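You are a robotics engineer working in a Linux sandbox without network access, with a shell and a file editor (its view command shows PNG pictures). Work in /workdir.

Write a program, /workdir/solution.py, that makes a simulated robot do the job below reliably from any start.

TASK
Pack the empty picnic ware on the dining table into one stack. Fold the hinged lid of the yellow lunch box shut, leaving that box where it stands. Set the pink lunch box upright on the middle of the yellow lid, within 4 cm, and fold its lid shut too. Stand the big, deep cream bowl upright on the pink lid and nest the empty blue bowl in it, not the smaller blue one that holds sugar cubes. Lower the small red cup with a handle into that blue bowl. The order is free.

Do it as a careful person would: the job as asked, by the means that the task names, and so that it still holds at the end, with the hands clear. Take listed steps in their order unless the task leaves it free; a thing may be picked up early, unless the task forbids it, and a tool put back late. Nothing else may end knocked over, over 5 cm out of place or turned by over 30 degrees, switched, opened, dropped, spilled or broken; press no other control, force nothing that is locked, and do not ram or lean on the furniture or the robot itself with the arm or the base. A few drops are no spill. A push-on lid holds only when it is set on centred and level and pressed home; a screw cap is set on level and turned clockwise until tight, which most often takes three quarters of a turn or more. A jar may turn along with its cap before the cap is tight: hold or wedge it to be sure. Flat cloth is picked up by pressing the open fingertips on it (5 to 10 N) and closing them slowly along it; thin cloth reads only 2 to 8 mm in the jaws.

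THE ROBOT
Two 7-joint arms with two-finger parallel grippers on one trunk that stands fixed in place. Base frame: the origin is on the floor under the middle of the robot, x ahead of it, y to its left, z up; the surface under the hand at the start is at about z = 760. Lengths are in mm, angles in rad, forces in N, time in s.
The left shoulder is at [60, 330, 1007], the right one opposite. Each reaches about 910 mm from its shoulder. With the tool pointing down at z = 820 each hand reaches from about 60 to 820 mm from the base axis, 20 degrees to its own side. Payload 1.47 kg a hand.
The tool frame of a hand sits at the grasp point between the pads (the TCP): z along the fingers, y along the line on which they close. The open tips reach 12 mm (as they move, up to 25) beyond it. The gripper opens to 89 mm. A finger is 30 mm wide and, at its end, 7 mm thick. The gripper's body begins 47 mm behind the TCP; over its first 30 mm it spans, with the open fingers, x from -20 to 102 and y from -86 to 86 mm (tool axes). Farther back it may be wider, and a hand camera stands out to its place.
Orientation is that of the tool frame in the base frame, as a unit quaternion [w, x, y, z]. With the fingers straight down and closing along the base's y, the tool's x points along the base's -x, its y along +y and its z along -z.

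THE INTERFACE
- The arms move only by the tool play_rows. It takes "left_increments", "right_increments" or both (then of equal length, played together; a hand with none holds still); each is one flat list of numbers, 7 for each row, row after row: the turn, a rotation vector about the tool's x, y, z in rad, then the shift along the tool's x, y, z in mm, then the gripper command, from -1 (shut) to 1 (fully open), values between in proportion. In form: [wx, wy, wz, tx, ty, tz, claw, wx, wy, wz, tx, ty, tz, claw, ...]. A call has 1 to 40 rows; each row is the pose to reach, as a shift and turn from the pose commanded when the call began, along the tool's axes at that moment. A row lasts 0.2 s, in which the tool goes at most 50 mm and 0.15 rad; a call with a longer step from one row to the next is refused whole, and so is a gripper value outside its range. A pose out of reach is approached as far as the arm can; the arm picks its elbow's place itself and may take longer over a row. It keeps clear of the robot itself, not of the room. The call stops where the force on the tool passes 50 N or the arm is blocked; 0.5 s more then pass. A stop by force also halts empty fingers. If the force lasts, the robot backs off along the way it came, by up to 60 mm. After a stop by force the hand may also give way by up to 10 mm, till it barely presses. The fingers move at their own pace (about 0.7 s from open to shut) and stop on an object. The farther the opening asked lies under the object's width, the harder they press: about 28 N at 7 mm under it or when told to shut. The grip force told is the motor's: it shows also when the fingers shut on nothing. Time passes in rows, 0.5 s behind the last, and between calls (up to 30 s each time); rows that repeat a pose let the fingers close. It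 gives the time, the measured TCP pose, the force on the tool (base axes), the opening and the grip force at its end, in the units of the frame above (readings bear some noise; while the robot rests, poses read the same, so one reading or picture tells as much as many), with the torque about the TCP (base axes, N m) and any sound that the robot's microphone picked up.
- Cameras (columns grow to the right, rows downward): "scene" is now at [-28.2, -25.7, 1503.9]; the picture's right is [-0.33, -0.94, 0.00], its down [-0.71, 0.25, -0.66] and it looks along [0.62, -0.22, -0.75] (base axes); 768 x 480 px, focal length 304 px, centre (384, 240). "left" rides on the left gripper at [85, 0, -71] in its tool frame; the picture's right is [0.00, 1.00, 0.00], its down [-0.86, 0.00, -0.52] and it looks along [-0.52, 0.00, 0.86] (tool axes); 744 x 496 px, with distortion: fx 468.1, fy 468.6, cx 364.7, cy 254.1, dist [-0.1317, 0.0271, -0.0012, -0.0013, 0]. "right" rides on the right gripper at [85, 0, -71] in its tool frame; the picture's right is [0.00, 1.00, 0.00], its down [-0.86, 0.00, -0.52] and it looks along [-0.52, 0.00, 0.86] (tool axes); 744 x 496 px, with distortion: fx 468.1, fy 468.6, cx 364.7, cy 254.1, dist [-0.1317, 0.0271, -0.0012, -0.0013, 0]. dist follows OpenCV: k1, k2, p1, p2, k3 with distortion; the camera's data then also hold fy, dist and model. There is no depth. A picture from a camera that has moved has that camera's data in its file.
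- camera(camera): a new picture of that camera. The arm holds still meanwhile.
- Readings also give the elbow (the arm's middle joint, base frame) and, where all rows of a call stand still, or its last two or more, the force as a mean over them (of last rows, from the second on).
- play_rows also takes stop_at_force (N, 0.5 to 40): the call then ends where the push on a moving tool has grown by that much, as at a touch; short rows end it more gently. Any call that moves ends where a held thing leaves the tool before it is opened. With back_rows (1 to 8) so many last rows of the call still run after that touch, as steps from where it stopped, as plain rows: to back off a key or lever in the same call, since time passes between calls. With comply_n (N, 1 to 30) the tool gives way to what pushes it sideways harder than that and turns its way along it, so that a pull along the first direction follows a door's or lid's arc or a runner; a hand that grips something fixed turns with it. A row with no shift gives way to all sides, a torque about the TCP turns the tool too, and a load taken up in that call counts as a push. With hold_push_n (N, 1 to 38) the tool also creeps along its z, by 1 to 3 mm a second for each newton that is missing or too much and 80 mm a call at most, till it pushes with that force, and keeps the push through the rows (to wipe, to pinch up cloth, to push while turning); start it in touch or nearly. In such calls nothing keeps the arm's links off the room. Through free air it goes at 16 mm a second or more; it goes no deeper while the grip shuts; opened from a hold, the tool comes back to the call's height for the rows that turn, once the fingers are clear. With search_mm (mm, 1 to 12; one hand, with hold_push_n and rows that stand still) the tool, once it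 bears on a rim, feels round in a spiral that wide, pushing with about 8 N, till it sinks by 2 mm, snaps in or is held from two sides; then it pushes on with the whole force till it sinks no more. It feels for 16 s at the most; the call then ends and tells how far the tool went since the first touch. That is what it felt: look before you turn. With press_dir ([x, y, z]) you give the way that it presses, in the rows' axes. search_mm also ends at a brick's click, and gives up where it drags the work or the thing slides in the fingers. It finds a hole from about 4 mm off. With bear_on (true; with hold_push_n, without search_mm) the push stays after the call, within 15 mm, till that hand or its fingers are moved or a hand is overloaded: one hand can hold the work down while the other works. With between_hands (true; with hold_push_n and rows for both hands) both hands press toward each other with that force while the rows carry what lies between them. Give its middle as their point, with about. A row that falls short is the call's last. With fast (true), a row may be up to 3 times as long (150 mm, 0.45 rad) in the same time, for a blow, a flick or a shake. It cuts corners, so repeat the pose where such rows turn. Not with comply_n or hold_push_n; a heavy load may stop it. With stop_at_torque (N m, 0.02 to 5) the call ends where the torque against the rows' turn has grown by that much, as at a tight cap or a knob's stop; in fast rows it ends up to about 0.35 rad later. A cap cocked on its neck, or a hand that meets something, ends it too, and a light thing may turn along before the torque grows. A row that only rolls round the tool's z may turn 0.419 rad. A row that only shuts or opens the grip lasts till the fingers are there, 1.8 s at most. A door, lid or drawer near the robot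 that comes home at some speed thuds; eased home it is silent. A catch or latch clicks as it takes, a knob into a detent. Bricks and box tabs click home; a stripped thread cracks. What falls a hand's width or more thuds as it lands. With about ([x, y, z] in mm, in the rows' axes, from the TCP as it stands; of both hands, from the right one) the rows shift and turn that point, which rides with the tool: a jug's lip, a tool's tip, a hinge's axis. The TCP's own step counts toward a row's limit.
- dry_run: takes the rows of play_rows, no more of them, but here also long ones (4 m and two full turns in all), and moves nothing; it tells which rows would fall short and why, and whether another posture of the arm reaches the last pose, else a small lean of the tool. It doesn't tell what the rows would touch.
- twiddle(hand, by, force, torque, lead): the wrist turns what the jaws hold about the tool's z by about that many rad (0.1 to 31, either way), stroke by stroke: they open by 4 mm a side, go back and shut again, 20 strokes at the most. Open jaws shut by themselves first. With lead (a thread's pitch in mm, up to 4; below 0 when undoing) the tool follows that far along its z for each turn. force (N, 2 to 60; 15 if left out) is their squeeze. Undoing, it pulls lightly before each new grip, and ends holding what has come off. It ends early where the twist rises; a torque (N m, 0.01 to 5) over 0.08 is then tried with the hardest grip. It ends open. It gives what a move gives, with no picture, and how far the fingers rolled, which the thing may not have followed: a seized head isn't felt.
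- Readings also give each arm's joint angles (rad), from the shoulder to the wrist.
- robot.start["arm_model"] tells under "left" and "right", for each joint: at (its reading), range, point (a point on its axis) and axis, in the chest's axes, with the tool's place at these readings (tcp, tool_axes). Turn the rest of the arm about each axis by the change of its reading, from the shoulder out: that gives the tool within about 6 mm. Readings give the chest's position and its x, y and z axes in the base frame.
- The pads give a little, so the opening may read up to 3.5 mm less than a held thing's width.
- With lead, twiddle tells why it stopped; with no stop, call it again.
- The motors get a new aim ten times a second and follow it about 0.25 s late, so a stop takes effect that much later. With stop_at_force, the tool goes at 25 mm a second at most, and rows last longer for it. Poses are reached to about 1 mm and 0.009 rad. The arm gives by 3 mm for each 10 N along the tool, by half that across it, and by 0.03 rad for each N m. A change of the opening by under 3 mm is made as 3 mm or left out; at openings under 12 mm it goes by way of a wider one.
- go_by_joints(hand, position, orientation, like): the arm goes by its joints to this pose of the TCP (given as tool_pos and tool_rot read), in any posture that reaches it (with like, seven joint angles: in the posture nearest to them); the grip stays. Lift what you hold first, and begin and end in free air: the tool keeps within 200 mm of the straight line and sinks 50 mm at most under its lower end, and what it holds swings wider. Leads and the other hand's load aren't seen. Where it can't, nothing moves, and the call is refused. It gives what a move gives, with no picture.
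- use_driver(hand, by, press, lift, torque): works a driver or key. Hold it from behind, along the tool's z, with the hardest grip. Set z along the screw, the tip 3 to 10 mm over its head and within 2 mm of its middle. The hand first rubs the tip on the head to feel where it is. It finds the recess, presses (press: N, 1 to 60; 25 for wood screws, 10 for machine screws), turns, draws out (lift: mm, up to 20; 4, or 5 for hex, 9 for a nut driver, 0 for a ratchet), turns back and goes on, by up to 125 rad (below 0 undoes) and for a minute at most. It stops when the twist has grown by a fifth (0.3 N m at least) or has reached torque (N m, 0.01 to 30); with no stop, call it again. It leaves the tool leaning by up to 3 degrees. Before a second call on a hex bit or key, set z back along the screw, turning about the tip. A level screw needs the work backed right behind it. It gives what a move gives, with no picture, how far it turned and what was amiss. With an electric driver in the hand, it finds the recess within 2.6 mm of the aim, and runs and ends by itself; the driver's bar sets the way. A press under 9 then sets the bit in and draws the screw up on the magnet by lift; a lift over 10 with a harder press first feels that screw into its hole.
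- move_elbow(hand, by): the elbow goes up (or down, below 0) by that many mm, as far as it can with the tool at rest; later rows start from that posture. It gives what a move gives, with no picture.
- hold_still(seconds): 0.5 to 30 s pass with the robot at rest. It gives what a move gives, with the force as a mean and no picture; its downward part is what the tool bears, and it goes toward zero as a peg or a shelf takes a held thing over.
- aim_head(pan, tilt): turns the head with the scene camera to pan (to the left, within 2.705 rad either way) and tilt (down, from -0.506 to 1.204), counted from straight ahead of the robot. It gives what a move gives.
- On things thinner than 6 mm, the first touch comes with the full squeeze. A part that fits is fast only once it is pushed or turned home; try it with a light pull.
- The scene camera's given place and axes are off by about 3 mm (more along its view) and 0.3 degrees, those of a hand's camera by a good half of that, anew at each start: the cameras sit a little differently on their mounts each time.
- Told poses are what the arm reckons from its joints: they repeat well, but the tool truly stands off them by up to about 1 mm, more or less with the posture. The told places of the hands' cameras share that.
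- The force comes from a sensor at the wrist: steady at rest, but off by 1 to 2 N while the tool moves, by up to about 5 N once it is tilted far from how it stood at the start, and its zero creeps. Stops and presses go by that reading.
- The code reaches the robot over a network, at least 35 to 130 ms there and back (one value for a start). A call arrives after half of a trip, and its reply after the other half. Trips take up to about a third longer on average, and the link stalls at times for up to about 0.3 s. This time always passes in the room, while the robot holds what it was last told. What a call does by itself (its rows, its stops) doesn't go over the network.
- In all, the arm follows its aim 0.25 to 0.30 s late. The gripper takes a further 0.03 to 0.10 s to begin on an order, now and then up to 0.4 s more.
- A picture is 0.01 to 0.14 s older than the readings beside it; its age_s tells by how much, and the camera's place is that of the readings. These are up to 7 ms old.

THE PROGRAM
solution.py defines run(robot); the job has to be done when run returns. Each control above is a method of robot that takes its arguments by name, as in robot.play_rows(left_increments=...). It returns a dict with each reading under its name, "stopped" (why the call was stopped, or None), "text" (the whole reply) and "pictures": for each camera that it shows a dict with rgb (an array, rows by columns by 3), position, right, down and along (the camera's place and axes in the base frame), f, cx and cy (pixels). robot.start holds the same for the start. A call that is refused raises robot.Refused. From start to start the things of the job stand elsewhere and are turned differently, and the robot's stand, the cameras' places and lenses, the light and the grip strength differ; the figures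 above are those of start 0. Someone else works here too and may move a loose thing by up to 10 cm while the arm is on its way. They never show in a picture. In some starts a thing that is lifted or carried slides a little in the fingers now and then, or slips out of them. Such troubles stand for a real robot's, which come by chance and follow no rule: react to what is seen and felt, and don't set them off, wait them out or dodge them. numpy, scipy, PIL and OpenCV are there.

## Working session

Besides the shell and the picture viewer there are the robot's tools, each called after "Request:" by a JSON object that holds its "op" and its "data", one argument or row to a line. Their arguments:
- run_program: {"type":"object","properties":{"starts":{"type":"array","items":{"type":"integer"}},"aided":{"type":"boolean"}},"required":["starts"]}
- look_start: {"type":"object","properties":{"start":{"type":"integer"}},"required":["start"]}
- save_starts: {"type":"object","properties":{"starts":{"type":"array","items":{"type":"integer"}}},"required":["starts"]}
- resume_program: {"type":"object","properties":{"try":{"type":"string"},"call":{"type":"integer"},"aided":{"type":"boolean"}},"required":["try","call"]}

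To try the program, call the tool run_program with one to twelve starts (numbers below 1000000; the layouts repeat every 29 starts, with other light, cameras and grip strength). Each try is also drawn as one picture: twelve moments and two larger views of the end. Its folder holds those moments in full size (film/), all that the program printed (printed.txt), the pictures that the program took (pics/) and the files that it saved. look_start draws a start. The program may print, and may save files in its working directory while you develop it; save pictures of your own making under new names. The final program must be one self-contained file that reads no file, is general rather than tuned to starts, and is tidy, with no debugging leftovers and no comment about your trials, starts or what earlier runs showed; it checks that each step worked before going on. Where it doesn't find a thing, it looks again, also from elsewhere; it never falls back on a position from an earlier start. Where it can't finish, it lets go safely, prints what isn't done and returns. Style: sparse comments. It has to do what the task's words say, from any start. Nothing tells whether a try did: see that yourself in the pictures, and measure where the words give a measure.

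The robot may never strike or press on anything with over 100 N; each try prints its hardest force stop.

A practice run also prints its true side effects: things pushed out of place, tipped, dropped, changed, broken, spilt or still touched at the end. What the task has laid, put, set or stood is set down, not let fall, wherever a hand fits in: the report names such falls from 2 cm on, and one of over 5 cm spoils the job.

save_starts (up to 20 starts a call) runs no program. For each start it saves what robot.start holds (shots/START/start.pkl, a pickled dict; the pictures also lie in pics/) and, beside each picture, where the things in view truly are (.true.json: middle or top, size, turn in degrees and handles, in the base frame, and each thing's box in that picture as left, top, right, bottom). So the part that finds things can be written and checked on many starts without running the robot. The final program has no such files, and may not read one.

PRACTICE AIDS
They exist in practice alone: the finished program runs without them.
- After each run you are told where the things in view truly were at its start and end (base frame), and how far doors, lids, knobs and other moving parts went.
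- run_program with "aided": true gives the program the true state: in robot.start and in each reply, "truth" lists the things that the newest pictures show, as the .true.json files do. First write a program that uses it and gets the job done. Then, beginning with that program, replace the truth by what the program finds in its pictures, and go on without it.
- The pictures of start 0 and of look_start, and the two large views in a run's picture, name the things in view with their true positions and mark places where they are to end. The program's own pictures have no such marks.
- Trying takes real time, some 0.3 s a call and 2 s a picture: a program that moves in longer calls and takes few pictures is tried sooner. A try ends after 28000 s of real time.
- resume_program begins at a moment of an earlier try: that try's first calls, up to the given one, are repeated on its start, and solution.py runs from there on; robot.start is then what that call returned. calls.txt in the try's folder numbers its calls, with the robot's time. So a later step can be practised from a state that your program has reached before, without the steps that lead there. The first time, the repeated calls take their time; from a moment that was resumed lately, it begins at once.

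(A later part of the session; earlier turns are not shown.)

```bash
cd /workdir && cat src/30_motion.py src/40_plan.py
```

```text
# ---------------------------------------------------------------- moving

DOWN = np.diag([-1.0, 1.0, -1.0])
WIDE = 88.8
WRIST_BACK, WRIST_ASIDE = 247.0, 76.0
UPPER_ARM, FOREARM = 297.0, 352.0
REST_JOINTS = [-0.5, -0.48, -0.25, 1.87, 0.23, 1.8, 1.45]


class Trouble(Exception):
    """A step went otherwise than planned."""


class Hand:
    def __init__(self, rig, name):
        self.rig, self.name = rig, name
        self.side = 1 if name == "left" else -1
        self.shoulder = np.array([60.0, 330.0 * self.side, 1007.0])
        self.opening = self.gap
        self.mishaps = []
        self.tare()
        outward, lean = heading(rad(122) * self.side), rad(21)
        fingers = -Z * np.cos(lean) - outward * np.sin(lean)
        self.rest = pose([310, 500 * self.side, 1190], axes_from(fingers, np.cross(fingers, outward)))

    def reading(self, key):
        return self.rig.state[f"{self.name}_{key}"]

    @property
    def T(self):
        return pose(self.reading("tool_pos"), Rotation.from_quat(np.roll(self.reading("tool_rot"), -1)).as_matrix())

    @property
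    def gap(self):
        return self.reading("finger_gap")

    @property
    def burden(self):
        return self.unladen - self.reading("ft_force")[2]

    def tare(self):
        self.unladen = self.reading("ft_force")[2]

    def wrist(self, T):
        back = apply(T, -WRIST_BACK * Z)
        home = self.shoulder - back
        return back + WRIST_ASIDE * unit(home - T[:3, 2] * (home @ T[:3, 2]))

    def elbow(self, wrist):
        """Where the elbow is likely to be, erring low."""
        stretch, home = np.linalg.norm(self.shoulder - wrist), unit(self.shoulder - wrist)
        bend = 0.8 * np.arccos(min((FOREARM ** 2 + stretch ** 2 - UPPER_ARM ** 2) / (2 * FOREARM * stretch), 1))
        return wrist + FOREARM * (home * np.cos(bend) + unit(Z - home * home[2]) * np.sin(bend))

    def roll(self, T, last_joint=0.0):
        """The tool's heading, unwrapped to suit the last joint, and how far that joint is from its ends."""
        _, _, z, w = Rotation.from_matrix(T[:3, :3] @ DOWN).as_quat()
        bearing = azimuth(apply(T, -WRIST_BACK * Z) - self.shoulder)
        wound = last_joint + (self.side * (2 * np.arctan2(z, w) - bearing) - last_joint) % (2 * np.pi)
        return bearing + self.side * wound, np.pi - abs(wound - np.pi)

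    def hulls(self, for_own_camera):
        """Convex pieces of the arm that may hide things from a camera."""
        T = self.T
        pieces = finger_blocks(self.gap) + linkage_blocks(self.gap) + ([] if for_own_camera else body_blocks())
        joints = [apply(T, -WRIST_BACK * Z), self.wrist(T), np.array(self.reading("elbow")), self.shoulder]
        ball = 60 * np.vstack([circle(1, 0, 8), circle(0.7, 0.7, 6), circle(0.7, -0.7, 6)])
        links = [] if for_own_camera else [np.vstack([a + ball, b + ball]) for a, b in zip(joints, joints[1:])]
        return [apply(T, corners) for corners in pieces] + links

    def path(self, waypoints, step, turn):
        """Poses from here through the waypoints. Heading and lean are blended apart, so that a load stays level."""
        knots, last_joint = [], self.reading("joint angles")[6]
        for T in (self.T, *waypoints):
            near = not knots or np.abs(T[:3, :3] - self.T[:3, :3]).max() < 0.1
            yaw, _ = self.roll(T, last_joint if near else 0.0)
            knots.append(np.r_[T[:3, 3], yaw, rotvec(rot(-yaw * Z) @ T[:3, :3] @ DOWN)[:2]])
        poses = []
        for a, b in zip(knots, knots[1:]):
            count = int(max(np.linalg.norm(b[:3] - a[:3]) / step, np.linalg.norm(b[3:] - a[3:]) / turn)) + 1
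            for k in np.linspace(a, b, count + 1)[1:]:
                poses.append(pose(k[:3], rot(k[3] * Z) @ rot([k[4], k[5], 0]) @ DOWN))
        return poses

    def rows(self, poses):
        back = np.linalg.inv(self.T)
        claw = np.clip(2 * self.opening / WIDE - 1, -1, 1)
        rows, spin = [], np.array([0.0, 0.0, 0.0, 1.0])
        for step in (back @ T for T in poses):
            quaternion = Rotation.from_matrix(step[:3, :3]).as_quat()
            spin = quaternion if quaternion @ spin > 0 else -quaternion  # turns beyond pi don't wrap
            sine = max(np.linalg.norm(spin[:3]), 1e-9)
            rows += [*(2 * np.arctan2(sine, spin[3]) * spin[:3] / sine), *step[:3, 3], claw]
        return {f"{self.name}_increments": [float(value) for value in rows]}

    def move(self, *waypoints, step=30, turn=0.12, **options):
        """Gives the reason if the move was stopped."""
        poses = self.path(waypoints, step, turn)
        for first in range(0, len(poses), 40):
            reply = self.rig.call("play_rows", **self.rows(poses[first:first + 40]), **options)
            if reply["stopped"] or "leant on" in reply["text"]:
                return reply["stopped"] or "the arm touched something"
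        return None

    def reaches(self, *waypoints):
        poses = self.path(waypoints, 140, 0.4)
        try:
            return "short" not in self.rig.robot.dry_run(**self.rows(poses[:40]))["text"]
        except self.rig.robot.Refused:
            return False

    def unwind(self):
        """At rest, brings an arm that has drifted into an odd posture back to its usual one."""
        if np.abs(np.subtract(self.reading("joint angles"), REST_JOINTS)).max() > 1.5:
            with suppress(Trouble):
                self.rig.call("go_by_joints", hand=self.name, position=self.reading("tool_pos"),
                              orientation=self.reading("tool_rot"), like=REST_JOINTS)

    def grip(self, opening):
        self.opening = opening
        self.rig.call("play_rows", **self.rows([self.T]))


class Rig:
    def __init__(self, robot):
        self.robot, self.state = robot, dict(robot.start)
        self.hands = [Hand(self, "left"), Hand(self, "right")]
        self.gains = {camera: colour_gains(self.view(camera, np.ones(3))) for camera in robot.start["pictures"]}
        self.clicks = 0

    def call(self, control, **arguments):
        try:
            reply = getattr(self.robot, control)(**arguments)
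        except self.robot.Refused as refusal:
            raise Trouble(f"{control} was refused: {refusal}") from refusal
        self.state.update(reply)
        self.clicks += "click" in reply["text"]
        return reply

    def view(self, camera, gains):
        arms = [hull for hand in self.hands for hull in hand.hulls(hand.name == camera)]
        return View(self.state["pictures"][camera], gains, arms)

    def look(self, camera):
        self.call("camera", camera=camera)
        return self.view(camera, self.gains[camera])


# ---------------------------------------------------------------- planning

STACK = ("yellow", "pink", "cream", "blue", "cup")
SEAT = {"yellow": BOX_TOP, "pink": BOX_TOP, "cream": 5.0, "blue": 5.0}
HOVER = 110.0
CRUISE = TABLE + 300
CUP_WIDTHS = (46, 63)
LANE = {"pink": 190.0, "cream": 150.0, "blue": 140.0, "cup": 90.0}
UNDERSIDE = 55 * np.vstack([circle(1, 0, 8), circle(0.7, -0.7, 6), [-Z]])
TOO_COSTLY = 400.0


@dataclass(frozen=True, eq=False)
class Grasp:
    """T is the tool's pose in the thing's frame."""
    T: np.ndarray
    opening: float
    release: float
    widths: tuple
    cost: float = 0.0


def wall_grasp(rim, outward, flare, depth, facing, pitch=0.0):
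    fingers = -Z * np.cos(flare) - outward * np.sin(flare)
    axes = axes_from(fingers, facing * outward) @ rot(pitch * Y)
    return pose(rim + axes[:, 2] * (depth - 25), axes)


def side_grasp(up, over_handle, pitch, facing):
    """Across a lying cup, with one finger above its handle and both just past its axis."""
    fingers = -Z * np.cos(pitch) - heading(up * (over_handle + np.pi / 2)) * np.sin(pitch)
    T = pose(39 * Z, axes_from(fingers, facing * heading(up * over_handle)))
    return Grasp(backed(T, 22 - (11 - 15 * abs(np.cos(pitch))) / np.sin(pitch)), 72, 70, CUP_WIDTHS)


def end_grasp(up, lean, facing):
    """Between the foot and the rim of a lying cup. It only serves to lay the cup elsewhere."""
    T = pose(CUP_HEIGHT / 2 * Z, axes_from(-heading(up * (rad(110) + lean)), facing * Z))
    return Grasp(backed(T, 17), 76, 70, CUP_WIDTHS, 15)


def grasps(thing):
    if thing.name == "pink":
        return [Grasp(wall_grasp([along, end * (BOX_HALF_LENGTH - 1), BOX_RIM], end * Y, rad(7), 30, facing, pitch),
                      36, 22, (1, 12), cost + 12 * pitch ** 2)
                for end in (-1, 1) for facing in (-1, 1) for along, cost in ((-24, 0), (-8, 2))
                for pitch in rad([-20, 0, 20])]
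    turns = np.linspace(0, 2 * np.pi, 24, endpoint=False)
    if thing.name in BOWLS:
        bowl = BOWLS[thing.name]
        depth, release = (30, 22) if thing.name == "cream" else (21, 16)
        return [Grasp(wall_grasp((bowl["radius"] - 2) * heading(turn) + bowl["height"] * Z, heading(turn),
                                 bowl["flare"], depth, facing), 36, release, (1, 14))
                for turn in turns for facing in (-1, 1)]
    if thing.lying:
        up = np.sign(thing.T[2, 1])
        across = [side_grasp(up, rad(over_handle), rad(pitch), facing) for over_handle in (27, 34, 42)
                  for pitch in (30, 38, 45, 52, 65, 81, 95, 110) for facing in (-1, 1)]
        return across + [end_grasp(up, lean, facing) for lean in rad([-35, -18, 0, 18, 35]) for facing in (-1, 1)]
    return [Grasp(backed(pose(39 * Z, axes_from(-Z, heading(turn)) @ rot(pitch * Y)), 8), 80, 70, CUP_WIDTHS,
                  3 * (pitch - 0.4) ** 2)
            for turn in turns for pitch in rad([-30, -15, 0, 15, 30, 38])]


def seat(support):
    """The middle of the place on which the next thing is to stand."""
    return apply(support.T, SEAT[support.name] * Z)


def goals(name, support):
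    """Poses in which the thing may stand on its support."""
    if name == "pink":
        turns = azimuth(support.T[:3, 0]) + np.array([0, np.pi])
    else:
        turns = np.linspace(0, 2 * np.pi, 18, endpoint=False)
    room_for_handle = pose(-9 * X if name == "cup" else 0 * X)
    return [pose(seat(support), rot(turn * Z)) @ room_for_handle for turn in turns]


def lowered(name, tool, place):
    """The blue bowl goes into the cream one tilted away from the tool: a finger would jam between the walls."""
    if name != "blue" or place[2, 3] < TABLE + 30:
        return tool
    outward = unit((tool[:3, 3] - place[:3, 3]) * FLAT)
    return shifted(turn_about(place[:3, 3] - 43 * outward, rad(14) * np.cross(outward, Z)) @ tool, 11 * outward)


@lru_cache
def gripper_points(gap):
    """The fingers, and all that lies behind them."""
    return np.vstack(finger_blocks(gap, 16)), np.vstack(linkage_blocks(gap, 20) + body_blocks(25))


def arm_points(hand, T, gap, fingers=True, forearm=True):
    tips, rest = gripper_points(round(gap))
    wrist = hand.wrist(T)
    links = np.linspace(wrist, hand.elbow(wrist), 6) if forearm else [wrist]
    return np.vstack([apply(T, np.vstack([tips, rest]) if fingers else rest), *(link + UNDERSIDE for link in links)])


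def clearance(points, things):
    return min([points[:, 2].min() - TABLE] + [thing.distance(points) for thing in things])


def crowding(room, ample=24.0):
    return (5 * max(1 - room / ample, 0)) ** 2 + TOO_COSTLY * (room < 1)


def strain(hand, T):
    """Grows as a pose nears the limits of the arm."""
    stretch = np.linalg.norm(hand.wrist(T) - hand.shoulder)
    _, spare_roll = hand.roll(T)
    lean = np.arccos(np.clip(-T[2, 2], -1, 1))
    across = -hand.side * T[1, 3]
    before_trunk = 60 - apply(T, -WRIST_BACK * Z) @ [1, hand.side, 0]
    excess = np.array([(stretch - 560) / 20, (270 - stretch) / 20, (1.1 - spare_roll) / 0.2, (lean - 0.6) / 0.1,
                       (across - 100) / 100, before_trunk / 15])
    impossible = not 190 < stretch < 640 or spare_roll < 0.35 or lean > 1.05
    return (np.maximum(excess, 0) ** 2).sum() + TOO_COSTLY * impossible + 2 * (stretch / 600) ** 2


def seen_free(points, views):
    """1 for each point behind which some view shows bare table or ware."""
    free = 0.0
    for view in views:
        pixels, _ = view.project(points)
        known = np.maximum(view.read(view.paint["wood"], pixels), view.read(view.paint["ware"], pixels))
        free = np.maximum(free, known * view.read(view.open, pixels))
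    return free


def blindness(points, thing, views):
    """Grows as low parts of the arm come where other things may stand, most so off the lane from robot to thing."""
    low = points[points[:, 2] < TABLE + 280]
    doubt = 1 - seen_free(low, views)
    lane = np.linspace(0.4, 1, 12)[:, None] * thing.middle[:2]
    astray = np.linalg.norm(low[:, None, :2] - lane, axis=2).min(1) - LANE[thing.name]
    return 15 * doubt.sum() / len(points) + ((doubt * np.maximum(astray, 0)).max() / 12) ** 2


def bare_spots(thing, others, views):
    """Places on the table before the robot that have room for the thing."""
    radius = 160 if thing.name in BOXES else 110
    disc = np.vstack([circle(radius * share, 0, 16) for share in (0.3, 0.65, 1)])
    spots = [spot for spot in np.unique(block((390, 600), (-320, 400), (TABLE, TABLE), 50), axis=0)
             if seen_free(spot + disc, views).mean() > 0.92 and clearance(spot + disc + 40 * Z, others) > 25]
    return sorted(spots, key=lambda spot: apart(spot, np.array([430, 100, 0])))


def upright_places(thing, spots):
    spots = [spot for spot in spots if thing.lying or apart(spot, thing.at) > 80]
    return [pose(spot, rot(turn * Z)) for spot in spots[:3] for turn in np.arange(8) * np.pi / 4]


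def misgiving(hand, poses):
    """Grows with each time that this hand has failed at a pose like one of these."""
    return 25 * sum(any(np.linalg.norm(T[:3, 3] - failed[:3, 3]) < 40 and np.abs(T - failed)[:3, :3].max() < 0.35
                        for T in poses) for failed in hand.mishaps)


def pick_cost(hand, thing, grasp, others, views):
    T = thing.T @ grasp.T
    cost = grasp.cost + strain(hand, T) + strain(hand, backed(T, HOVER)) / 2
    if cost < TOO_COSTLY:
        tips = np.vstack([apply(T, gripper_points(round(gap))[0]) for gap in (grasp.opening, grasp.widths[1] - 6)])
        own = min(thing.distance(tips, ("lid", "handle")), thing.distance(arm_points(hand, T, grasp.opening, False)))
        way_in = [backed(T, back) for back in (0, HOVER / 2, HOVER)]
        whole, front = (np.vstack([arm_points(hand, T, grasp.opening, forearm=forearm) for T in way_in])
                        for forearm in (True, False))
        cost += crowding(own, 12) + crowding(clearance(whole, others))
        cost += blindness(front, thing, views) + misgiving(hand, way_in)
    return cost


def lying_places(hands, cup, spots, others, views):
    """Poses of a lying cup from which a hand can best stand it up."""
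    up = np.sign(cup.T[2, 1])
    righting = [side_grasp(up, rad(34), rad(45), facing) for facing in (-1, 1)]
    laid = [replace(cup, T=pose(spot, rot(turn * Z) @ CUP_LYING[int(up > 0)])).resting_on(TABLE)
            for spot in spots[:16] for turn in np.pi + np.linspace(-1.2, 1.2, 5)]
    laid.sort(key=lambda cup: min(pick_cost(hand, cup, grasp, others, views) for hand in hands for grasp in righting))
    return [cup.T for cup in laid[:10]]


def put_cost(hand, name, grasp, goal, others):
    T = lowered(name, goal @ grasp.T, goal)
    cost = strain(hand, T) + strain(hand, shifted(T, 90 * Z)) / 2
    if cost < TOO_COSTLY:
        cost += crowding(clearance(arm_points(hand, T, grasp.release, name != "blue"), others), 14)
    return cost


def transfers(hand, thing, ways, others, views):
    """The plans that suit a hand best, each as cost, hand, grasp, place and support."""
    picks = [(pick_cost(hand, thing, grasp, others, views), grasp) for grasp in grasps(thing)]
    picks.sort(key=lambda pick: pick[0])
    for places, support, detour in ways:
        plans = []
        for cost, grasp in picks:
            if cost > TOO_COSTLY or len(plans) > 16:
                break
            start, _ = hand.roll(thing.T @ grasp.T)
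            costs = [put_cost(hand, thing.name, grasp, place, others) + (hand.roll(place @ grasp.T)[0] - start) ** 2 / 4
                     for place in places]
            if costs and min(costs) < TOO_COSTLY:
                plans.append((cost + min(costs) + detour, hand, grasp, places[np.argmin(costs)], support))
        yield from sorted(plans, key=lambda plan: plan[0])[:5]


def raised(T, height, slope):
    """A pose higher up and, for far places, nearer to the robot, where the view has shown free air."""
    rise = max(height - T[2, 3], 0)
    out = T[:3, 3] * FLAT
    return shifted(T, rise * Z - unit(out) * np.clip(np.linalg.norm(out) - 500, 0, slope * rise))


def best_route(hand, target, things, load=None):
    """Waypoints to the target, no higher than needed. The load is given in the tool's frame."""
    start = hand.T
    carried = load.points() if load else np.zeros((0, 3))
    carried = np.vstack([carried, (carried + np.roll(carried, 1, 0)) / 2])

    def room(T):
        return clearance(np.vstack([arm_points(hand, T, max(hand.gap, hand.opening)), apply(T, carried)]), things)

    lowest = TABLE + 100 + start[2, 3] - apply(start, carried)[:, 2].min() if load else CRUISE
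    wanted = min(20, room(start) - 2, room(target) - 2)
    best, least = None, np.inf
    for height in max(lowest, min(start[2, 3], target[2, 3]), target[2, 3] * bool(load)) + np.arange(0, 200, 30):
        for slope in (0.8, 0.4, 0.0):
            route = [raised(start, height, slope), raised(target, height, slope), target]
            cost = (height - lowest) / 60 + 4 * (0.8 - slope)
            if cost < least:
                poses = hand.path(route, 22, 0.2)
                cost += 3 * max(wanted - min(map(room, poses)), 0) + max(strain(hand, T) for T in poses) / 5
            if cost < least:
                best, least = route, cost
    return best


def lid_sweep(box, aside, facing):
    """Poses of shut fingers that push the lid over, from behind it to above its catch."""
    axes = box.T[:3, :3] @ axes_from(-Z, facing * Y)
    spots = [HINGE + rot(-angle * Y) @ [115, aside, 30] - 15 * X for angle in np.arange(box.lid + 0.21, 0.38, -0.1)]
    spots.append([48, 0, BOX_TOP + 22])
    return [pose(apply(box.T, spot + tip_reach(0) * Z), axes) for spot in np.array(spots)]


def best_sweep(hands, box, others):
    options = []
    for hand in hands:
        for aside in (0, -45, 45):
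            for facing in (-1, 1):
                poses = lid_sweep(box, aside, facing)
                room = min(clearance(arm_points(hand, T, 0), others) for T in poses[::3] + poses[-1:])
                cost = max(strain(hand, T) for T in poses) + crowding(room) + abs(aside) / 30 + (facing > 0)
                options.append((cost + misgiving(hand, [backed(poses[0], 70)]), hand, aside, facing))
    return min(options, key=lambda option: option[0])[1:]
```

```bash
cd /workdir && cat src/10_shapes.py src/20_sight.py
```

```text
"""Packs the picnic ware into one stack. Lengths in mm, angles in rad, poses as 4x4 matrices."""
from contextlib import suppress
from copy import copy
from dataclasses import dataclass, replace
from functools import lru_cache

import cv2
import numpy as np
from scipy.spatial import ConvexHull
from scipy.spatial.transform import Rotation

X, Y, Z = np.eye(3)
FLAT = np.array([1.0, 1.0, 0.0])
TABLE = 760.0
rad = np.radians


# ---------------------------------------------------------------- geometry

def unit(v):
    return v / np.linalg.norm(v)


def rot(vector):
    return Rotation.from_rotvec(vector).as_matrix()


def rotvec(matrix):
    return Rotation.from_matrix(matrix).as_rotvec()


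def heading(angle):
    return np.array([np.cos(angle), np.sin(angle), 0.0])


def azimuth(v):
    return np.arctan2(v[1], v[0])


def pose(position=(0, 0, 0), axes=np.eye(3)):
    T = np.eye(4)
    T[:3, :3], T[:3, 3] = axes, position
    return T


def apply(T, points):
    return points @ T[:3, :3].T + T[:3, 3]


def shifted(T, by):
    return pose(T[:3, 3] + by, T[:3, :3])


def backed(T, by):
    return shifted(T, -by * T[:3, 2])


def turn_about(point, vector):
    R = rot(vector)
    return pose(point - R @ point, R)


def axes_from(z, y):
    z = unit(z)
    y = unit(y - z * (y @ z))
    return np.column_stack([np.cross(y, z), y, z])


def apart(a, b):
    return np.linalg.norm((a - b) * FLAT)


def circle(radius, z, n=28):
    t = np.linspace(0, 2 * np.pi, n, endpoint=False)
    return np.column_stack([radius * np.cos(t), radius * np.sin(t), np.full(n, z)])


def oblong(half_x, half_y, corner, z):
    t = np.concatenate([np.linspace(0, np.pi / 2, 5) + k * np.pi / 2 for k in range(4)])
    sx, sy = np.repeat([1, -1, -1, 1], 5), np.repeat([1, 1, -1, -1], 5)
    return np.column_stack([sx * (half_x - corner) + corner * np.cos(t),
                            sy * (half_y - corner) + corner * np.sin(t), np.full(20, z)])


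def block(xs, ys, zs, step=None):
    axes = [np.linspace(lo, hi, 2 + int(abs(hi - lo) / step) if step else 2) for lo, hi in (xs, ys, zs)]
    return np.stack(np.meshgrid(*axes), -1).reshape(-1, 3)


# ---------------------------------------------------------------- the ware

@dataclass(eq=False)
class Part:
    """A convex piece in its thing's frame. A mouth is the flat opening of a vessel."""
    paint: str
    points: np.ndarray
    kind: str = "body"

    def __post_init__(self):
        self.planes = None if self.kind == "mouth" else np.unique(ConvexHull(self.points).equations.round(3), axis=0)


# A box's x points from its hinge to its catch; the cup's x points to its handle.
BOXES = ("yellow", "pink")
BOX_RIM, BOX_TOP, BOX_HALF_LENGTH = 43.0, 74.0, 105.0
HINGE = np.array([-71.0, 0.0, 44.0])
LID_OPEN = rad(105)
CUP_RADIUS, CUP_HEIGHT = 28.5, 55.0
CUP_LEAN = rad(17)  # propped on its handle
CUP_LYING = [rot(rad(81) * Y) @ rot(side * rad(70) * Z) for side in (-1, 1)]  # on its side, mouth toward x
BOWLS = {"cream": dict(radius=85.0, height=70.0, flare=rad(16), floor=5.0, profile=[(71, 21), (51, 0)]),
         "blue": dict(radius=74.0, height=59.5, flare=rad(20), floor=5.0, profile=[(59, 18), (43, 0)])}


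def box_parts(paint):
    body = [oblong(69, BOX_HALF_LENGTH, 22, BOX_RIM), oblong(63, 99, 20, 1)]
    lid = [oblong(69, BOX_HALF_LENGTH, 22, 44), oblong(65, 101, 21, 68), oblong(58, 94, 18, BOX_TOP - 1)]
    return [Part(paint, np.vstack(body)), Part(paint, np.vstack(lid), "lid")]


def bowl_parts(paint):
    bowl = BOWLS[paint]
    rim = circle(bowl["radius"], bowl["height"])
    return [Part(paint, np.vstack([rim] + [circle(r, z) for r, z in bowl["profile"]]), "shell"),
            Part(paint, rim, "mouth")]


def cup_parts():
    bead = 4.3 * np.vstack([circle(1, 0, 8), [Z, -Z]])
    spine = np.array([[27, 0, 47], [48, 0, 46], [57, 0, 40], [58, 0, 28], [51, 0, 16], [24, 0, 13]])
    handle = [Part("cup", np.vstack([a + bead, b + bead]), "handle") for a, b in zip(spine, spine[1:])]
    body = Part("cup", np.vstack([circle(CUP_RADIUS, CUP_HEIGHT), circle(27, 46), circle(20, 0)]))
    return [body, Part("lining", circle(26, CUP_HEIGHT), "mouth")] + handle


PARTS = {"yellow": box_parts("yellow"), "pink": box_parts("pink"),
         "cream": bowl_parts("cream"), "blue": bowl_parts("blue"), "cup": cup_parts()}


@dataclass(frozen=True, eq=False)
class Thing:
    name: str
    T: np.ndarray
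    lid: float = 0.0
    match: float = 0.0

    @property
    def at(self):
        return self.T[:3, 3]

    @property
    def tilt(self):
        return np.arccos(np.clip(self.T[2, 2], -1, 1))

    @property
    def lying(self):
        return self.tilt > rad(50)

    @property
    def middle(self):
        return apply(self.T, PARTS[self.name][0].points.mean(0))

    def frame(self, part):
        return self.T @ turn_about(HINGE, -self.lid * Y) if part.kind == "lid" else self.T

    def points(self):
        return np.vstack([apply(self.frame(part), part.points) for part in PARTS[self.name]])

    def distance(self, points, kinds=("body", "lid", "shell", "handle")):
        """How near the nearest of the points comes; below 0 inside."""
        points = points[np.linalg.norm(points - self.at, axis=1) < 280]
        nearest = 100.0
        for part in PARTS[self.name] if len(points) else []:
            local = apply(np.linalg.inv(self.frame(part)), points)
            if part.kind == "shell" and part.kind in kinds:
                bowl = BOWLS[self.name]
                knots = np.array([(bowl["radius"], bowl["height"]), *bowl["profile"], (0, 0)])
                wall = np.linspace(knots[:-1], knots[1:], 12).reshape(-1, 2)
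                across = np.hypot(local[:, 0], local[:, 1])
                nearest = min(nearest, np.hypot(across[:, None] - wall[:, 0], local[:, 2:] - wall[:, 1]).min() - 4)
            elif part.kind in kinds:
                nearest = min(nearest, (local @ part.planes[:, :3].T + part.planes[:, 3]).max(1).min())
        return nearest

    def stands_over(self, other):
        return apart(self.at, other.at) < 60 and self.at[2] > other.at[2]

    def resting_on(self, height):
        return replace(self, T=shifted(self.T, (height - self.points()[:, 2].min()) * Z))


# ---------------------------------------------------------------- the gripper

def tip_reach(gap):
    return np.interp(gap, [0, 20, 40, 58, 75, 89], [24.5, 25.3, 24.3, 21.6, 17.4, 12.0])


def finger_blocks(gap, step=None):
    tip, face = tip_reach(gap), gap / 2
    return [block((-15, 15), (side * face, side * (face + thick)), (tip - back, tip - front), step)
            for side in (-1, 1) for thick, front, back in ((7, 0, 14), (13, 14, 42))]


def linkage_blocks(gap, step=None):
    tip, face, knee = tip_reach(gap), gap / 2, 52 + 0.39 * gap
    return [block((-8, 8), (side * face, side * out), (tip - back, tip - front), step)
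            for side in (-1, 1) for out, front, back in ((face + 26, 42, 60), (knee, 60, 100))]


def body_blocks(step=None):
    """Palm, wrist column and camera."""
    return [block((-22, 22), (-50, 50), (-95, -47), step), block((-35, 35), (-50, 50), (-290, -95), step and 2 * step),
            block((76, 108), (-14, 14), (-98, -62), step)]


# ---------------------------------------------------------------- seeing

WOOD = np.array([185.0, 131.0, 79.0])
WARE_PAINTS = ("yellow", "pink", "cream", "blue", "red")


def ramp(value, start, full):
    return np.clip((value - start) / (full - start), 0, 1)


def hue_sat_val(rgb):
    hue, sat, val = cv2.split(cv2.cvtColor(np.float32(rgb) / 255, cv2.COLOR_RGB2HSV))
    return (hue + 90) % 360 - 90, sat, val


def colour_gains(view):
    """White balance of a camera, taken from the commonest colour on the table: its wood."""
    spots, _ = view.project(block((300, 850), (-450, 500), (TABLE, TABLE), 10))
    pixels = view.read(view.rgb, spots)[view.read(view.open, spots) > 0.99]
    pixels = pixels[(pixels.min(1) > 25) & (pixels[:, 1] > 70) & (pixels.max(1) < 253)]
    casts = np.log(pixels / WOOD)
    casts = casts - casts[:, 1:2]
    cast = np.zeros(3)
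    for width in (0.45, 0.3, 0.2, 0.15, 0.15):
        alike = (np.abs(casts - cast) < [width, 1, 1.5 * width]).all(1)
        if alike.sum() > 100:
            cast = np.median(casts[alike], axis=0)
    return np.exp(-np.clip(cast, -0.4, 0.4))


def paints(rgb):
    hue, sat, val = hue_sat_val(rgb)
    lit = ramp(val, 0.16, 0.26)
    golden = ramp(hue, 33.5, 37.5) * ramp(hue, 74, 68) * lit
    deep = ramp(sat - np.interp(hue, [35, 42, 50, 60], [0.72, 0.58, 0.43, 0.27]).astype(np.float32), -0.04, 0.04)
    rosy = ramp(hue, -75, -65) * ramp(hue - 12 * ramp(sat, 0.3, 0.55), 6, -2) * ramp(sat, 0.07, 0.14) * lit
    lit_by_blue = np.maximum(ramp(hue, 250, 262), ramp(hue, -8, -14)) * ramp(sat - val / 2, 0.28, 0.38)
    found = {
        "yellow": golden * deep,
        "cream": golden * (1 - deep) * ramp(sat, 0.06, 0.14),
        "pink": rosy * ramp(sat, 0.74, 0.64),
        "red": ramp(hue, -14, -8) * ramp(hue, 21, 14) * ramp(sat, 0.5, 0.62) * ramp(val, 0.08, 0.16),
        "blue": ramp(hue, 180, 195) * ramp(hue, 250, 235) * ramp(sat, 0.15, 0.3) * ramp(val, 0.12, 0.24),
        "white": ramp(sat, 0.4, 0.28) * ramp(val, 0.22, 0.32),
        "wood": ramp(hue, 19, 23) * ramp(hue, 37.5, 34.5) * ramp(sat, 0.25, 0.35) * ramp(val, 0.12, 0.2),
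    }
    found["red"] = np.maximum(found["red"], lit_by_blue * ramp(val, 0.05, 0.1))
    found["cup"] = np.maximum(found["red"], found["white"])
    found["lining"] = np.maximum(found["white"], 0.65 * (1 - found["red"]))  # it takes on the colour around it
    found["dim"] = ramp(val, 0.26, 0.16)
    found["ware"] = np.max([found[paint] for paint in WARE_PAINTS], axis=0)
    found["vague"] = np.max([found["ware"], ramp(sat, 0.3, 0.2), ramp(val, 0.14, 0.08)], axis=0)
    return found


class View:
    """A picture without distortion, with its colours sorted."""

    def __init__(self, picture, gains, hidden=()):
        self.origin = np.asarray(picture["position"], float)
        self.axes = np.array([picture["right"], picture["down"], picture["along"]], float)
        self.centre = np.array([picture["cx"], picture["cy"]], float)
        self.f = picture["f"]
        rgb = picture["rgb"]
        self.size = rgb.shape[1::-1]
        self.open = np.ones(rgb.shape[:2], np.float32)
        self.doubt = 0.55 if "dist" in picture else 1.0
        if "dist" in picture:
            lens = np.array([[self.f, 0, self.centre[0]], [0, picture["fy"], self.centre[1]], [0, 0, 1]])
            self.f *= 0.93
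            pinhole = np.array([[self.f, 0, self.centre[0]], [0, self.f, self.centre[1]], [0, 0, 1]])
            maps = cv2.initUndistortRectifyMap(lens, np.asarray(picture["dist"], float), None, pinhole,
                                               self.size, cv2.CV_32FC1)
            rgb = cv2.remap(rgb, *maps, cv2.INTER_LINEAR)
            self.open = cv2.erode(cv2.remap(self.open, *maps, cv2.INTER_NEAREST), np.ones((3, 3), np.uint8))
        for corners in hidden:
            self.draw(self.open, corners, 0)
        self.rgb = cv2.GaussianBlur(np.float32(np.minimum(rgb * gains, 255)), (0, 0), 0.7)
        self.paint = paints(self.rgb)

    def project(self, points):
        local = (points - self.origin) @ self.axes.T
        depth = local[..., 2]
        return self.centre + self.f * local[..., :2] / np.maximum(depth, 1)[..., None], depth

    def draw(self, image, points, value):
        pixels, depth = self.project(points)
        if (depth > 15).sum() > 2:
            cv2.fillConvexPoly(image, cv2.convexHull(np.int32(pixels[depth > 15] * 8)), value, shift=3)

    def past(self, things, around=()):
        """The same view, blind where these things, or the outer walls of the bowls around, stand in the way."""
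        view = copy(self)
        view.open = self.open.copy()
        for bowl in around:
            clear = np.ones_like(self.open)
            for value, part in enumerate(PARTS[bowl.name]):
                self.draw(clear, apply(bowl.T, part.points), value)
            view.open *= clear
        for thing in things:
            for part in self.shown_parts(thing):
                self.draw(view.open, apply(thing.frame(part), part.points), 0)
        return view

    def read(self, image, pixels):
        grid = np.float32(np.clip(pixels, -9, 9999))
        values = cv2.remap(image, grid if grid.ndim == 3 else grid[None], None, cv2.INTER_LINEAR)
        return values if grid.ndim == 3 else values[0]

    def evidence(self, paint, points):
        """1 where the points show that paint, -1 on plain background, 0 where they may be hidden."""
        pixels, _ = self.project(points)
        own = self.read(self.paint[paint], pixels)
        vague = self.read(self.paint["vague"], pixels)
        if paint == "white":
            vague = vague * (1 - self.read(self.paint["red"], pixels))
        return (own - (1 - np.maximum(own, vague))) * self.read(self.open, pixels)

    def shown_parts(self, thing):
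        mouths = [part for part in PARTS[thing.name] if part.kind == "mouth"]
        facing = mouths and unit(self.origin - apply(thing.T, mouths[0].points.mean(0))) @ thing.T[:3, 2] > 0.15
        return [part for part in PARTS[thing.name] if part.kind != ("shell" if facing else "mouth")]

    def filling(self, thing):
        """As shares of the thing's silhouette: all that suits it, its main colour, and all that could show."""
        labels = np.zeros(self.open.shape, np.uint8)
        for part in sorted(self.shown_parts(thing), key=lambda part: part.kind == "mouth"):
            self.draw(labels, apply(thing.frame(part), part.points), 1 + (part.paint == "lining"))
        if not labels.any():
            return np.zeros(3)
        band = int(min((50 if thing.name in BOXES else 22) * self.f / max(self.project(thing.at)[1], 1), 90))
        x, y, w, h = cv2.boundingRect(labels)
        box = np.s_[max(y - band, 0):y + h + band, max(x - band, 0):x + w + band]
        labels, colour = labels[box], self.paint["red" if thing.name == "cup" else thing.name][box]
        own = np.choose(labels, [0, self.paint[thing.name][box], np.sqrt(self.paint["lining"][box])])
        unhidden = np.maximum(own, 1 - np.maximum(self.paint["ware"][box] - colour, self.paint["dim"][box]))
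        beside = cv2.distanceTransform(np.uint8(labels == 0), cv2.DIST_L2, 3)
        due = np.where(labels > 0, unhidden, colour * (beside < band) * (beside > band / 8))
        weight = self.open[box] / np.count_nonzero(labels)
        return np.array([(share * weight).sum() for share in (own, colour * (labels > 0), due)])

    def outline(self, thing, spacing):
        """Per part: points of the thing's contour in the room, and their outward normals in the picture."""
        hulls = []
        for part in self.shown_parts(thing):
            points = apply(thing.frame(part), part.points)
            pixels, depth = self.project(points)
            points, pixels = points[depth > 15], pixels[depth > 15]
            if len(points) < 4:
                continue
            order = cv2.convexHull(np.float32(pixels), returnPoints=False).ravel()
            sides = np.roll(pixels[order], -1, 0) - pixels[order]
            normals = sides[:, ::-1] * [1, -1] / np.maximum(np.linalg.norm(sides, axis=1), 1e-9)[:, None]
            hulls.append((part, points[order], normals, (normals * pixels[order]).sum(1)))
        for part, corners, normals, _ in hulls:
            sides = np.roll(corners, -1, 0) - corners
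            run = np.r_[0, np.cumsum(np.linalg.norm(sides, axis=1))]
            marks = np.arange(spacing / 2, run[-1], spacing)
            k = np.searchsorted(run, marks, side="right") - 1
            points = corners[k] + sides[k] * ((marks - run[k]) / np.diff(run)[k])[:, None]
            pixels, _ = self.project(points)
            keep = self.read(self.open, pixels) > 0.99 if len(points) else np.zeros(0, bool)
            if part.paint == "cup" and part.kind == "body" and unit(self.origin - thing.at) @ thing.T[:3, 2] > 0.82:
                keep &= (points - thing.at) @ thing.T[:3, 2] > 44  # from above, the glaze mirrors its ground
            for other, _, other_normals, offsets in hulls:
                if other is not part and other.paint == part.paint:
                    margin = -0.1 if part.kind == other.kind else 1.5
                    keep &= (pixels @ other_normals.T - offsets).max(1) > margin
            if keep.any():
                yield part, points[keep], normals[k][keep]

    def edges(self, paint, points, normals, reach):
        """Seeks the paint's edge along each normal. Gives its offset (mm), strength, and if the place shows."""
        pixels, depth = self.project(points)
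        mm = depth / self.f
        stride = np.maximum(1.0, reach / mm / 18)
        steps = np.arange(-21, 22)
        line = pixels[:, None] + normals[:, None] * (steps * stride[:, None])[..., None]
        own, rgb, clear = (self.read(image, line) for image in (self.paint[paint], self.rgb, self.open))
        inner, outer = (own[:, :-6] + own[:, 1:-5]) / 2, (own[:, 5:-1] + own[:, 6:]) / 2
        contrast = np.linalg.norm(rgb[:, 2:-4] - rgb[:, 4:-2], axis=2)
        offsets = steps[3:-3] * (stride * mm)[:, None]
        span = np.maximum(reach, 3 * mm)[:, None]
        strength = inner * (np.maximum(inner - outer, 0) + 0.25) * np.sqrt(contrast / 40)
        strength *= (np.minimum(clear[:, :-6], clear[:, 6:]) > 0.99) * (np.abs(offsets) <= span)
        best = np.argmax(strength * (1 - 0.4 * (offsets / span) ** 2), axis=1)
        rows = np.arange(len(points))
        around = np.clip(best[:, None] + [-1, 0, 1], 0, offsets.shape[1] - 1)
        weights = contrast[rows[:, None], around] ** 2 + 1e-6
        offset = (offsets[rows[:, None], around] * weights).sum(1) / weights.sum(1)
        vague = self.read(self.paint["vague"], line[:, 18])
        shows = np.maximum(own[:, 18], 1 - vague) * (np.minimum(clear[:, 18], clear[:, 24]) > 0.99)
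        return offset, ramp(strength[rows, best], 0.15, 0.5), shows, depth


# How far a fit may stray from its guess: shift x, y, z, turn x, y, z, and the lid.
LEVEL = np.array([40, 40, 0.05, 1e-4, 1e-4, 0.5, 0.3])
LOOSE = np.array([40, 40, 30, 0.4, 0.4, 0.5, 0.3])
IN_HAND = np.array([3, 3, 20, 0.08, 0.08, 0.05, 0.1])


def fit(guess, views, slack=LEVEL, reach=22):
    """Draws a thing's contour onto the edges in the views, each of which may be a little off sideways."""
    errors = [view.doubt * np.hypot(3, 0.005 * np.linalg.norm(guess.at - view.origin)) for view in views]
    slack = np.r_[slack, np.repeat(errors, 2)]
    thing, moved = guess, np.zeros(len(slack))
    spacing = 4 if guess.name == "cup" else 7

    def as_seen(k):
        return replace(thing, T=shifted(thing.T, moved[7 + 2 * k:9 + 2 * k] @ views[k].axes[:2]))

    for span in (reach, reach, reach * 0.7, reach * 0.5, reach * 0.3, 4, 3, 3):
        normal, pull = np.diag(1 / slack ** 2), -moved / slack ** 2
        on_edge = showing = total = 0.0
        for k, view in enumerate(views):
            for part, points, normals in view.outline(as_seen(k), spacing):
                offset, strength, shows, depth = view.edges(part.paint, points, normals, span)
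                slant = ((view.project(points)[0] - view.centre) * normals).sum(1) / view.f
                outward = normals @ view.axes[:2] - slant[:, None] * view.axes[2]
                J = np.zeros((len(points), len(slack)))
                J[:, :3], J[:, 3:6] = outward, np.cross(points - thing.at, outward)
                if thing.name in BOWLS:
                    J[:, 3:6] -= np.outer(J[:, 3:6] @ thing.T[:3, 2], thing.T[:3, 2])
                if part.kind == "lid" and guess.lid > 0:
                    J[:, 6] = (np.cross(points - apply(thing.T, HINGE), thing.T[:3, 1]) * outward).sum(1)
                J[:, 7 + 2 * k:9 + 2 * k] = normals
                noise = 0.8 + depth / view.f * 1.2
                weight = strength / (1 + (offset / np.maximum(span / 2.5, noise)) ** 2) ** 2 / (4 * noise ** 2)
                normal += (J.T * weight) @ J
                pull += (J.T * weight) @ offset
                hit = strength * (np.abs(offset) < 1 + 1.3 * noise)
                on_edge += hit.sum()
                showing += np.maximum(shows, hit).sum()
                total += len(points)
        step = np.linalg.solve(normal, pull)
        moved += step
        lid = np.clip(thing.lid + step[6], 0, LID_OPEN + 0.03) if thing.name in BOXES else 0.0
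        thing = Thing(thing.name, pose(thing.at + step[:3], rot(step[3:6]) @ thing.T[:3, :3]), lid)
    own, coloured, due = sum(view.filling(as_seen(k)) for k, view in enumerate(views))
    return replace(thing, match=on_edge / max(showing, 0.45 * total, 25) * min(own, 7 * coloured) / max(due, 0.2))


def attitudes(name):
    """The ways in which a thing may rest, each at many turns."""
    if name in BOWLS:
        return [(Thing(name, pose()), [0])]
    turns = np.linspace(0, 2 * np.pi, 24, endpoint=False)
    if name == "cup":
        return [(Thing(name, pose(axes=axes)), turns) for axes in (np.eye(3), *CUP_LYING)]
    return [(Thing(name, pose(), lid), turns) for lid in (LID_OPEN, 0.0)]


def candidates(name, views, floors):
    """Coarse places where the views show the thing's colours in its shape. A floor is a middle and a radius."""
    cell, margin = 6.0, 32
    xs, ys = np.arange(0, 1130, cell), np.arange(-780, 830, cell)
    plane = np.stack(np.meshgrid(xs, ys, [0.0], indexing="ij"), -1)[:, :, 0]
    layers = {}

    def votes(paint, spots):
        total = 0.0
        for i, j, k in np.int32(np.round(spots / cell)):
            if (paint, k) not in layers:
                layers[paint, k] = sum(view.evidence(paint, plane + k * cell * Z) for view in views)
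            total = total + layers[paint, k][margin + i:i - margin, margin + j:j - margin]
        return total / len(spots)

    def tally(thing):
        groups = {}
        for part in PARTS[name]:
            if part.kind != ("shell" if thing.T[2, 2] > 0.5 else "mouth"):
                middle = part.points.mean(0)
                spots = [middle] if part.kind == "handle" else middle + 0.85 * (part.points[::2] - middle)
                paint = {"cup": "red", "lining": "white"}.get(part.paint, part.paint)
                groups.setdefault((part.kind, paint), []).extend(apply(thing.frame(part), np.array(spots)))
        counts = {kind: votes(paint, np.array(spots)) for (kind, paint), spots in groups.items()}
        handle, counts = counts.pop("handle", 0), np.array(list(counts.values()))
        return 0.2 * handle + (counts.min(0) if name == "cup" else counts.mean(0))

    for middle, radius in floors:
        if middle[2] > TABLE:
            yield Thing(name, pose(middle))
        on_floor = np.linalg.norm(plane - middle * FLAT, axis=2)[margin:-margin, margin:-margin] < radius
        for shape, turns in attitudes(name):
            turned = [replace(shape, T=pose(axes=rot(turn * Z)) @ shape.T).resting_on(middle[2]) for turn in turns]
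            tallies = np.array([tally(thing) for thing in turned]) * on_floor
            for _ in range(3):
                k, i, j = np.unravel_index(np.argmax(tallies), tallies.shape)
                if tallies[k, i, j] > 0.15:
                    yield replace(turned[k], T=shifted(turned[k].T, [xs[i + margin], ys[j + margin], 0]))
                tallies[:, max(i - 7, 0):i + 8, max(j - 7, 0):j + 8] = -9


def look_alikes(thing):
    """Other poses at the same place that a first fit may have missed."""
    if thing.name in BOXES:
        return [replace(thing, T=thing.T @ pose(axes=rot(turn * Z)), lid=lid)
                for turn in (0, np.pi) for lid in (0.0, LID_OPEN)]
    if thing.name in BOWLS:
        return []
    turns = np.arange(8) * np.pi / 4
    if thing.lying:
        rolled = thing.T @ pose(axes=rot(-np.sign(thing.T[2, 1]) * rad(140) * Z))
        return [replace(thing, T=turn_about(thing.middle, turn * Z) @ T) for T in (thing.T, rolled) for turn in turns]
    turned = [replace(thing, T=thing.T @ pose(axes=rot(turn * Z))) for turn in turns]
    return turned[1:] + [replace(cup, T=cup.T @ turn_about(20 * X, CUP_LEAN * Y)) for cup in turned]


def ranked(things):
    return sorted(things, key=lambda thing: min(thing.tilt, 0.3) / 5 + 0.05 * thing.lying - thing.match)


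def search(name, views, floors):
    first = ranked(fit(guess, views) for guess in candidates(name, views, floors))
    distinct = [thing for k, thing in enumerate(first)
                if all(other.lying != thing.lying or apart(other.middle, thing.middle) > 30 for other in first[:k])]
    return ranked(first + [fit(guess, views) for thing in distinct[:2] for guess in look_alikes(thing)])
```

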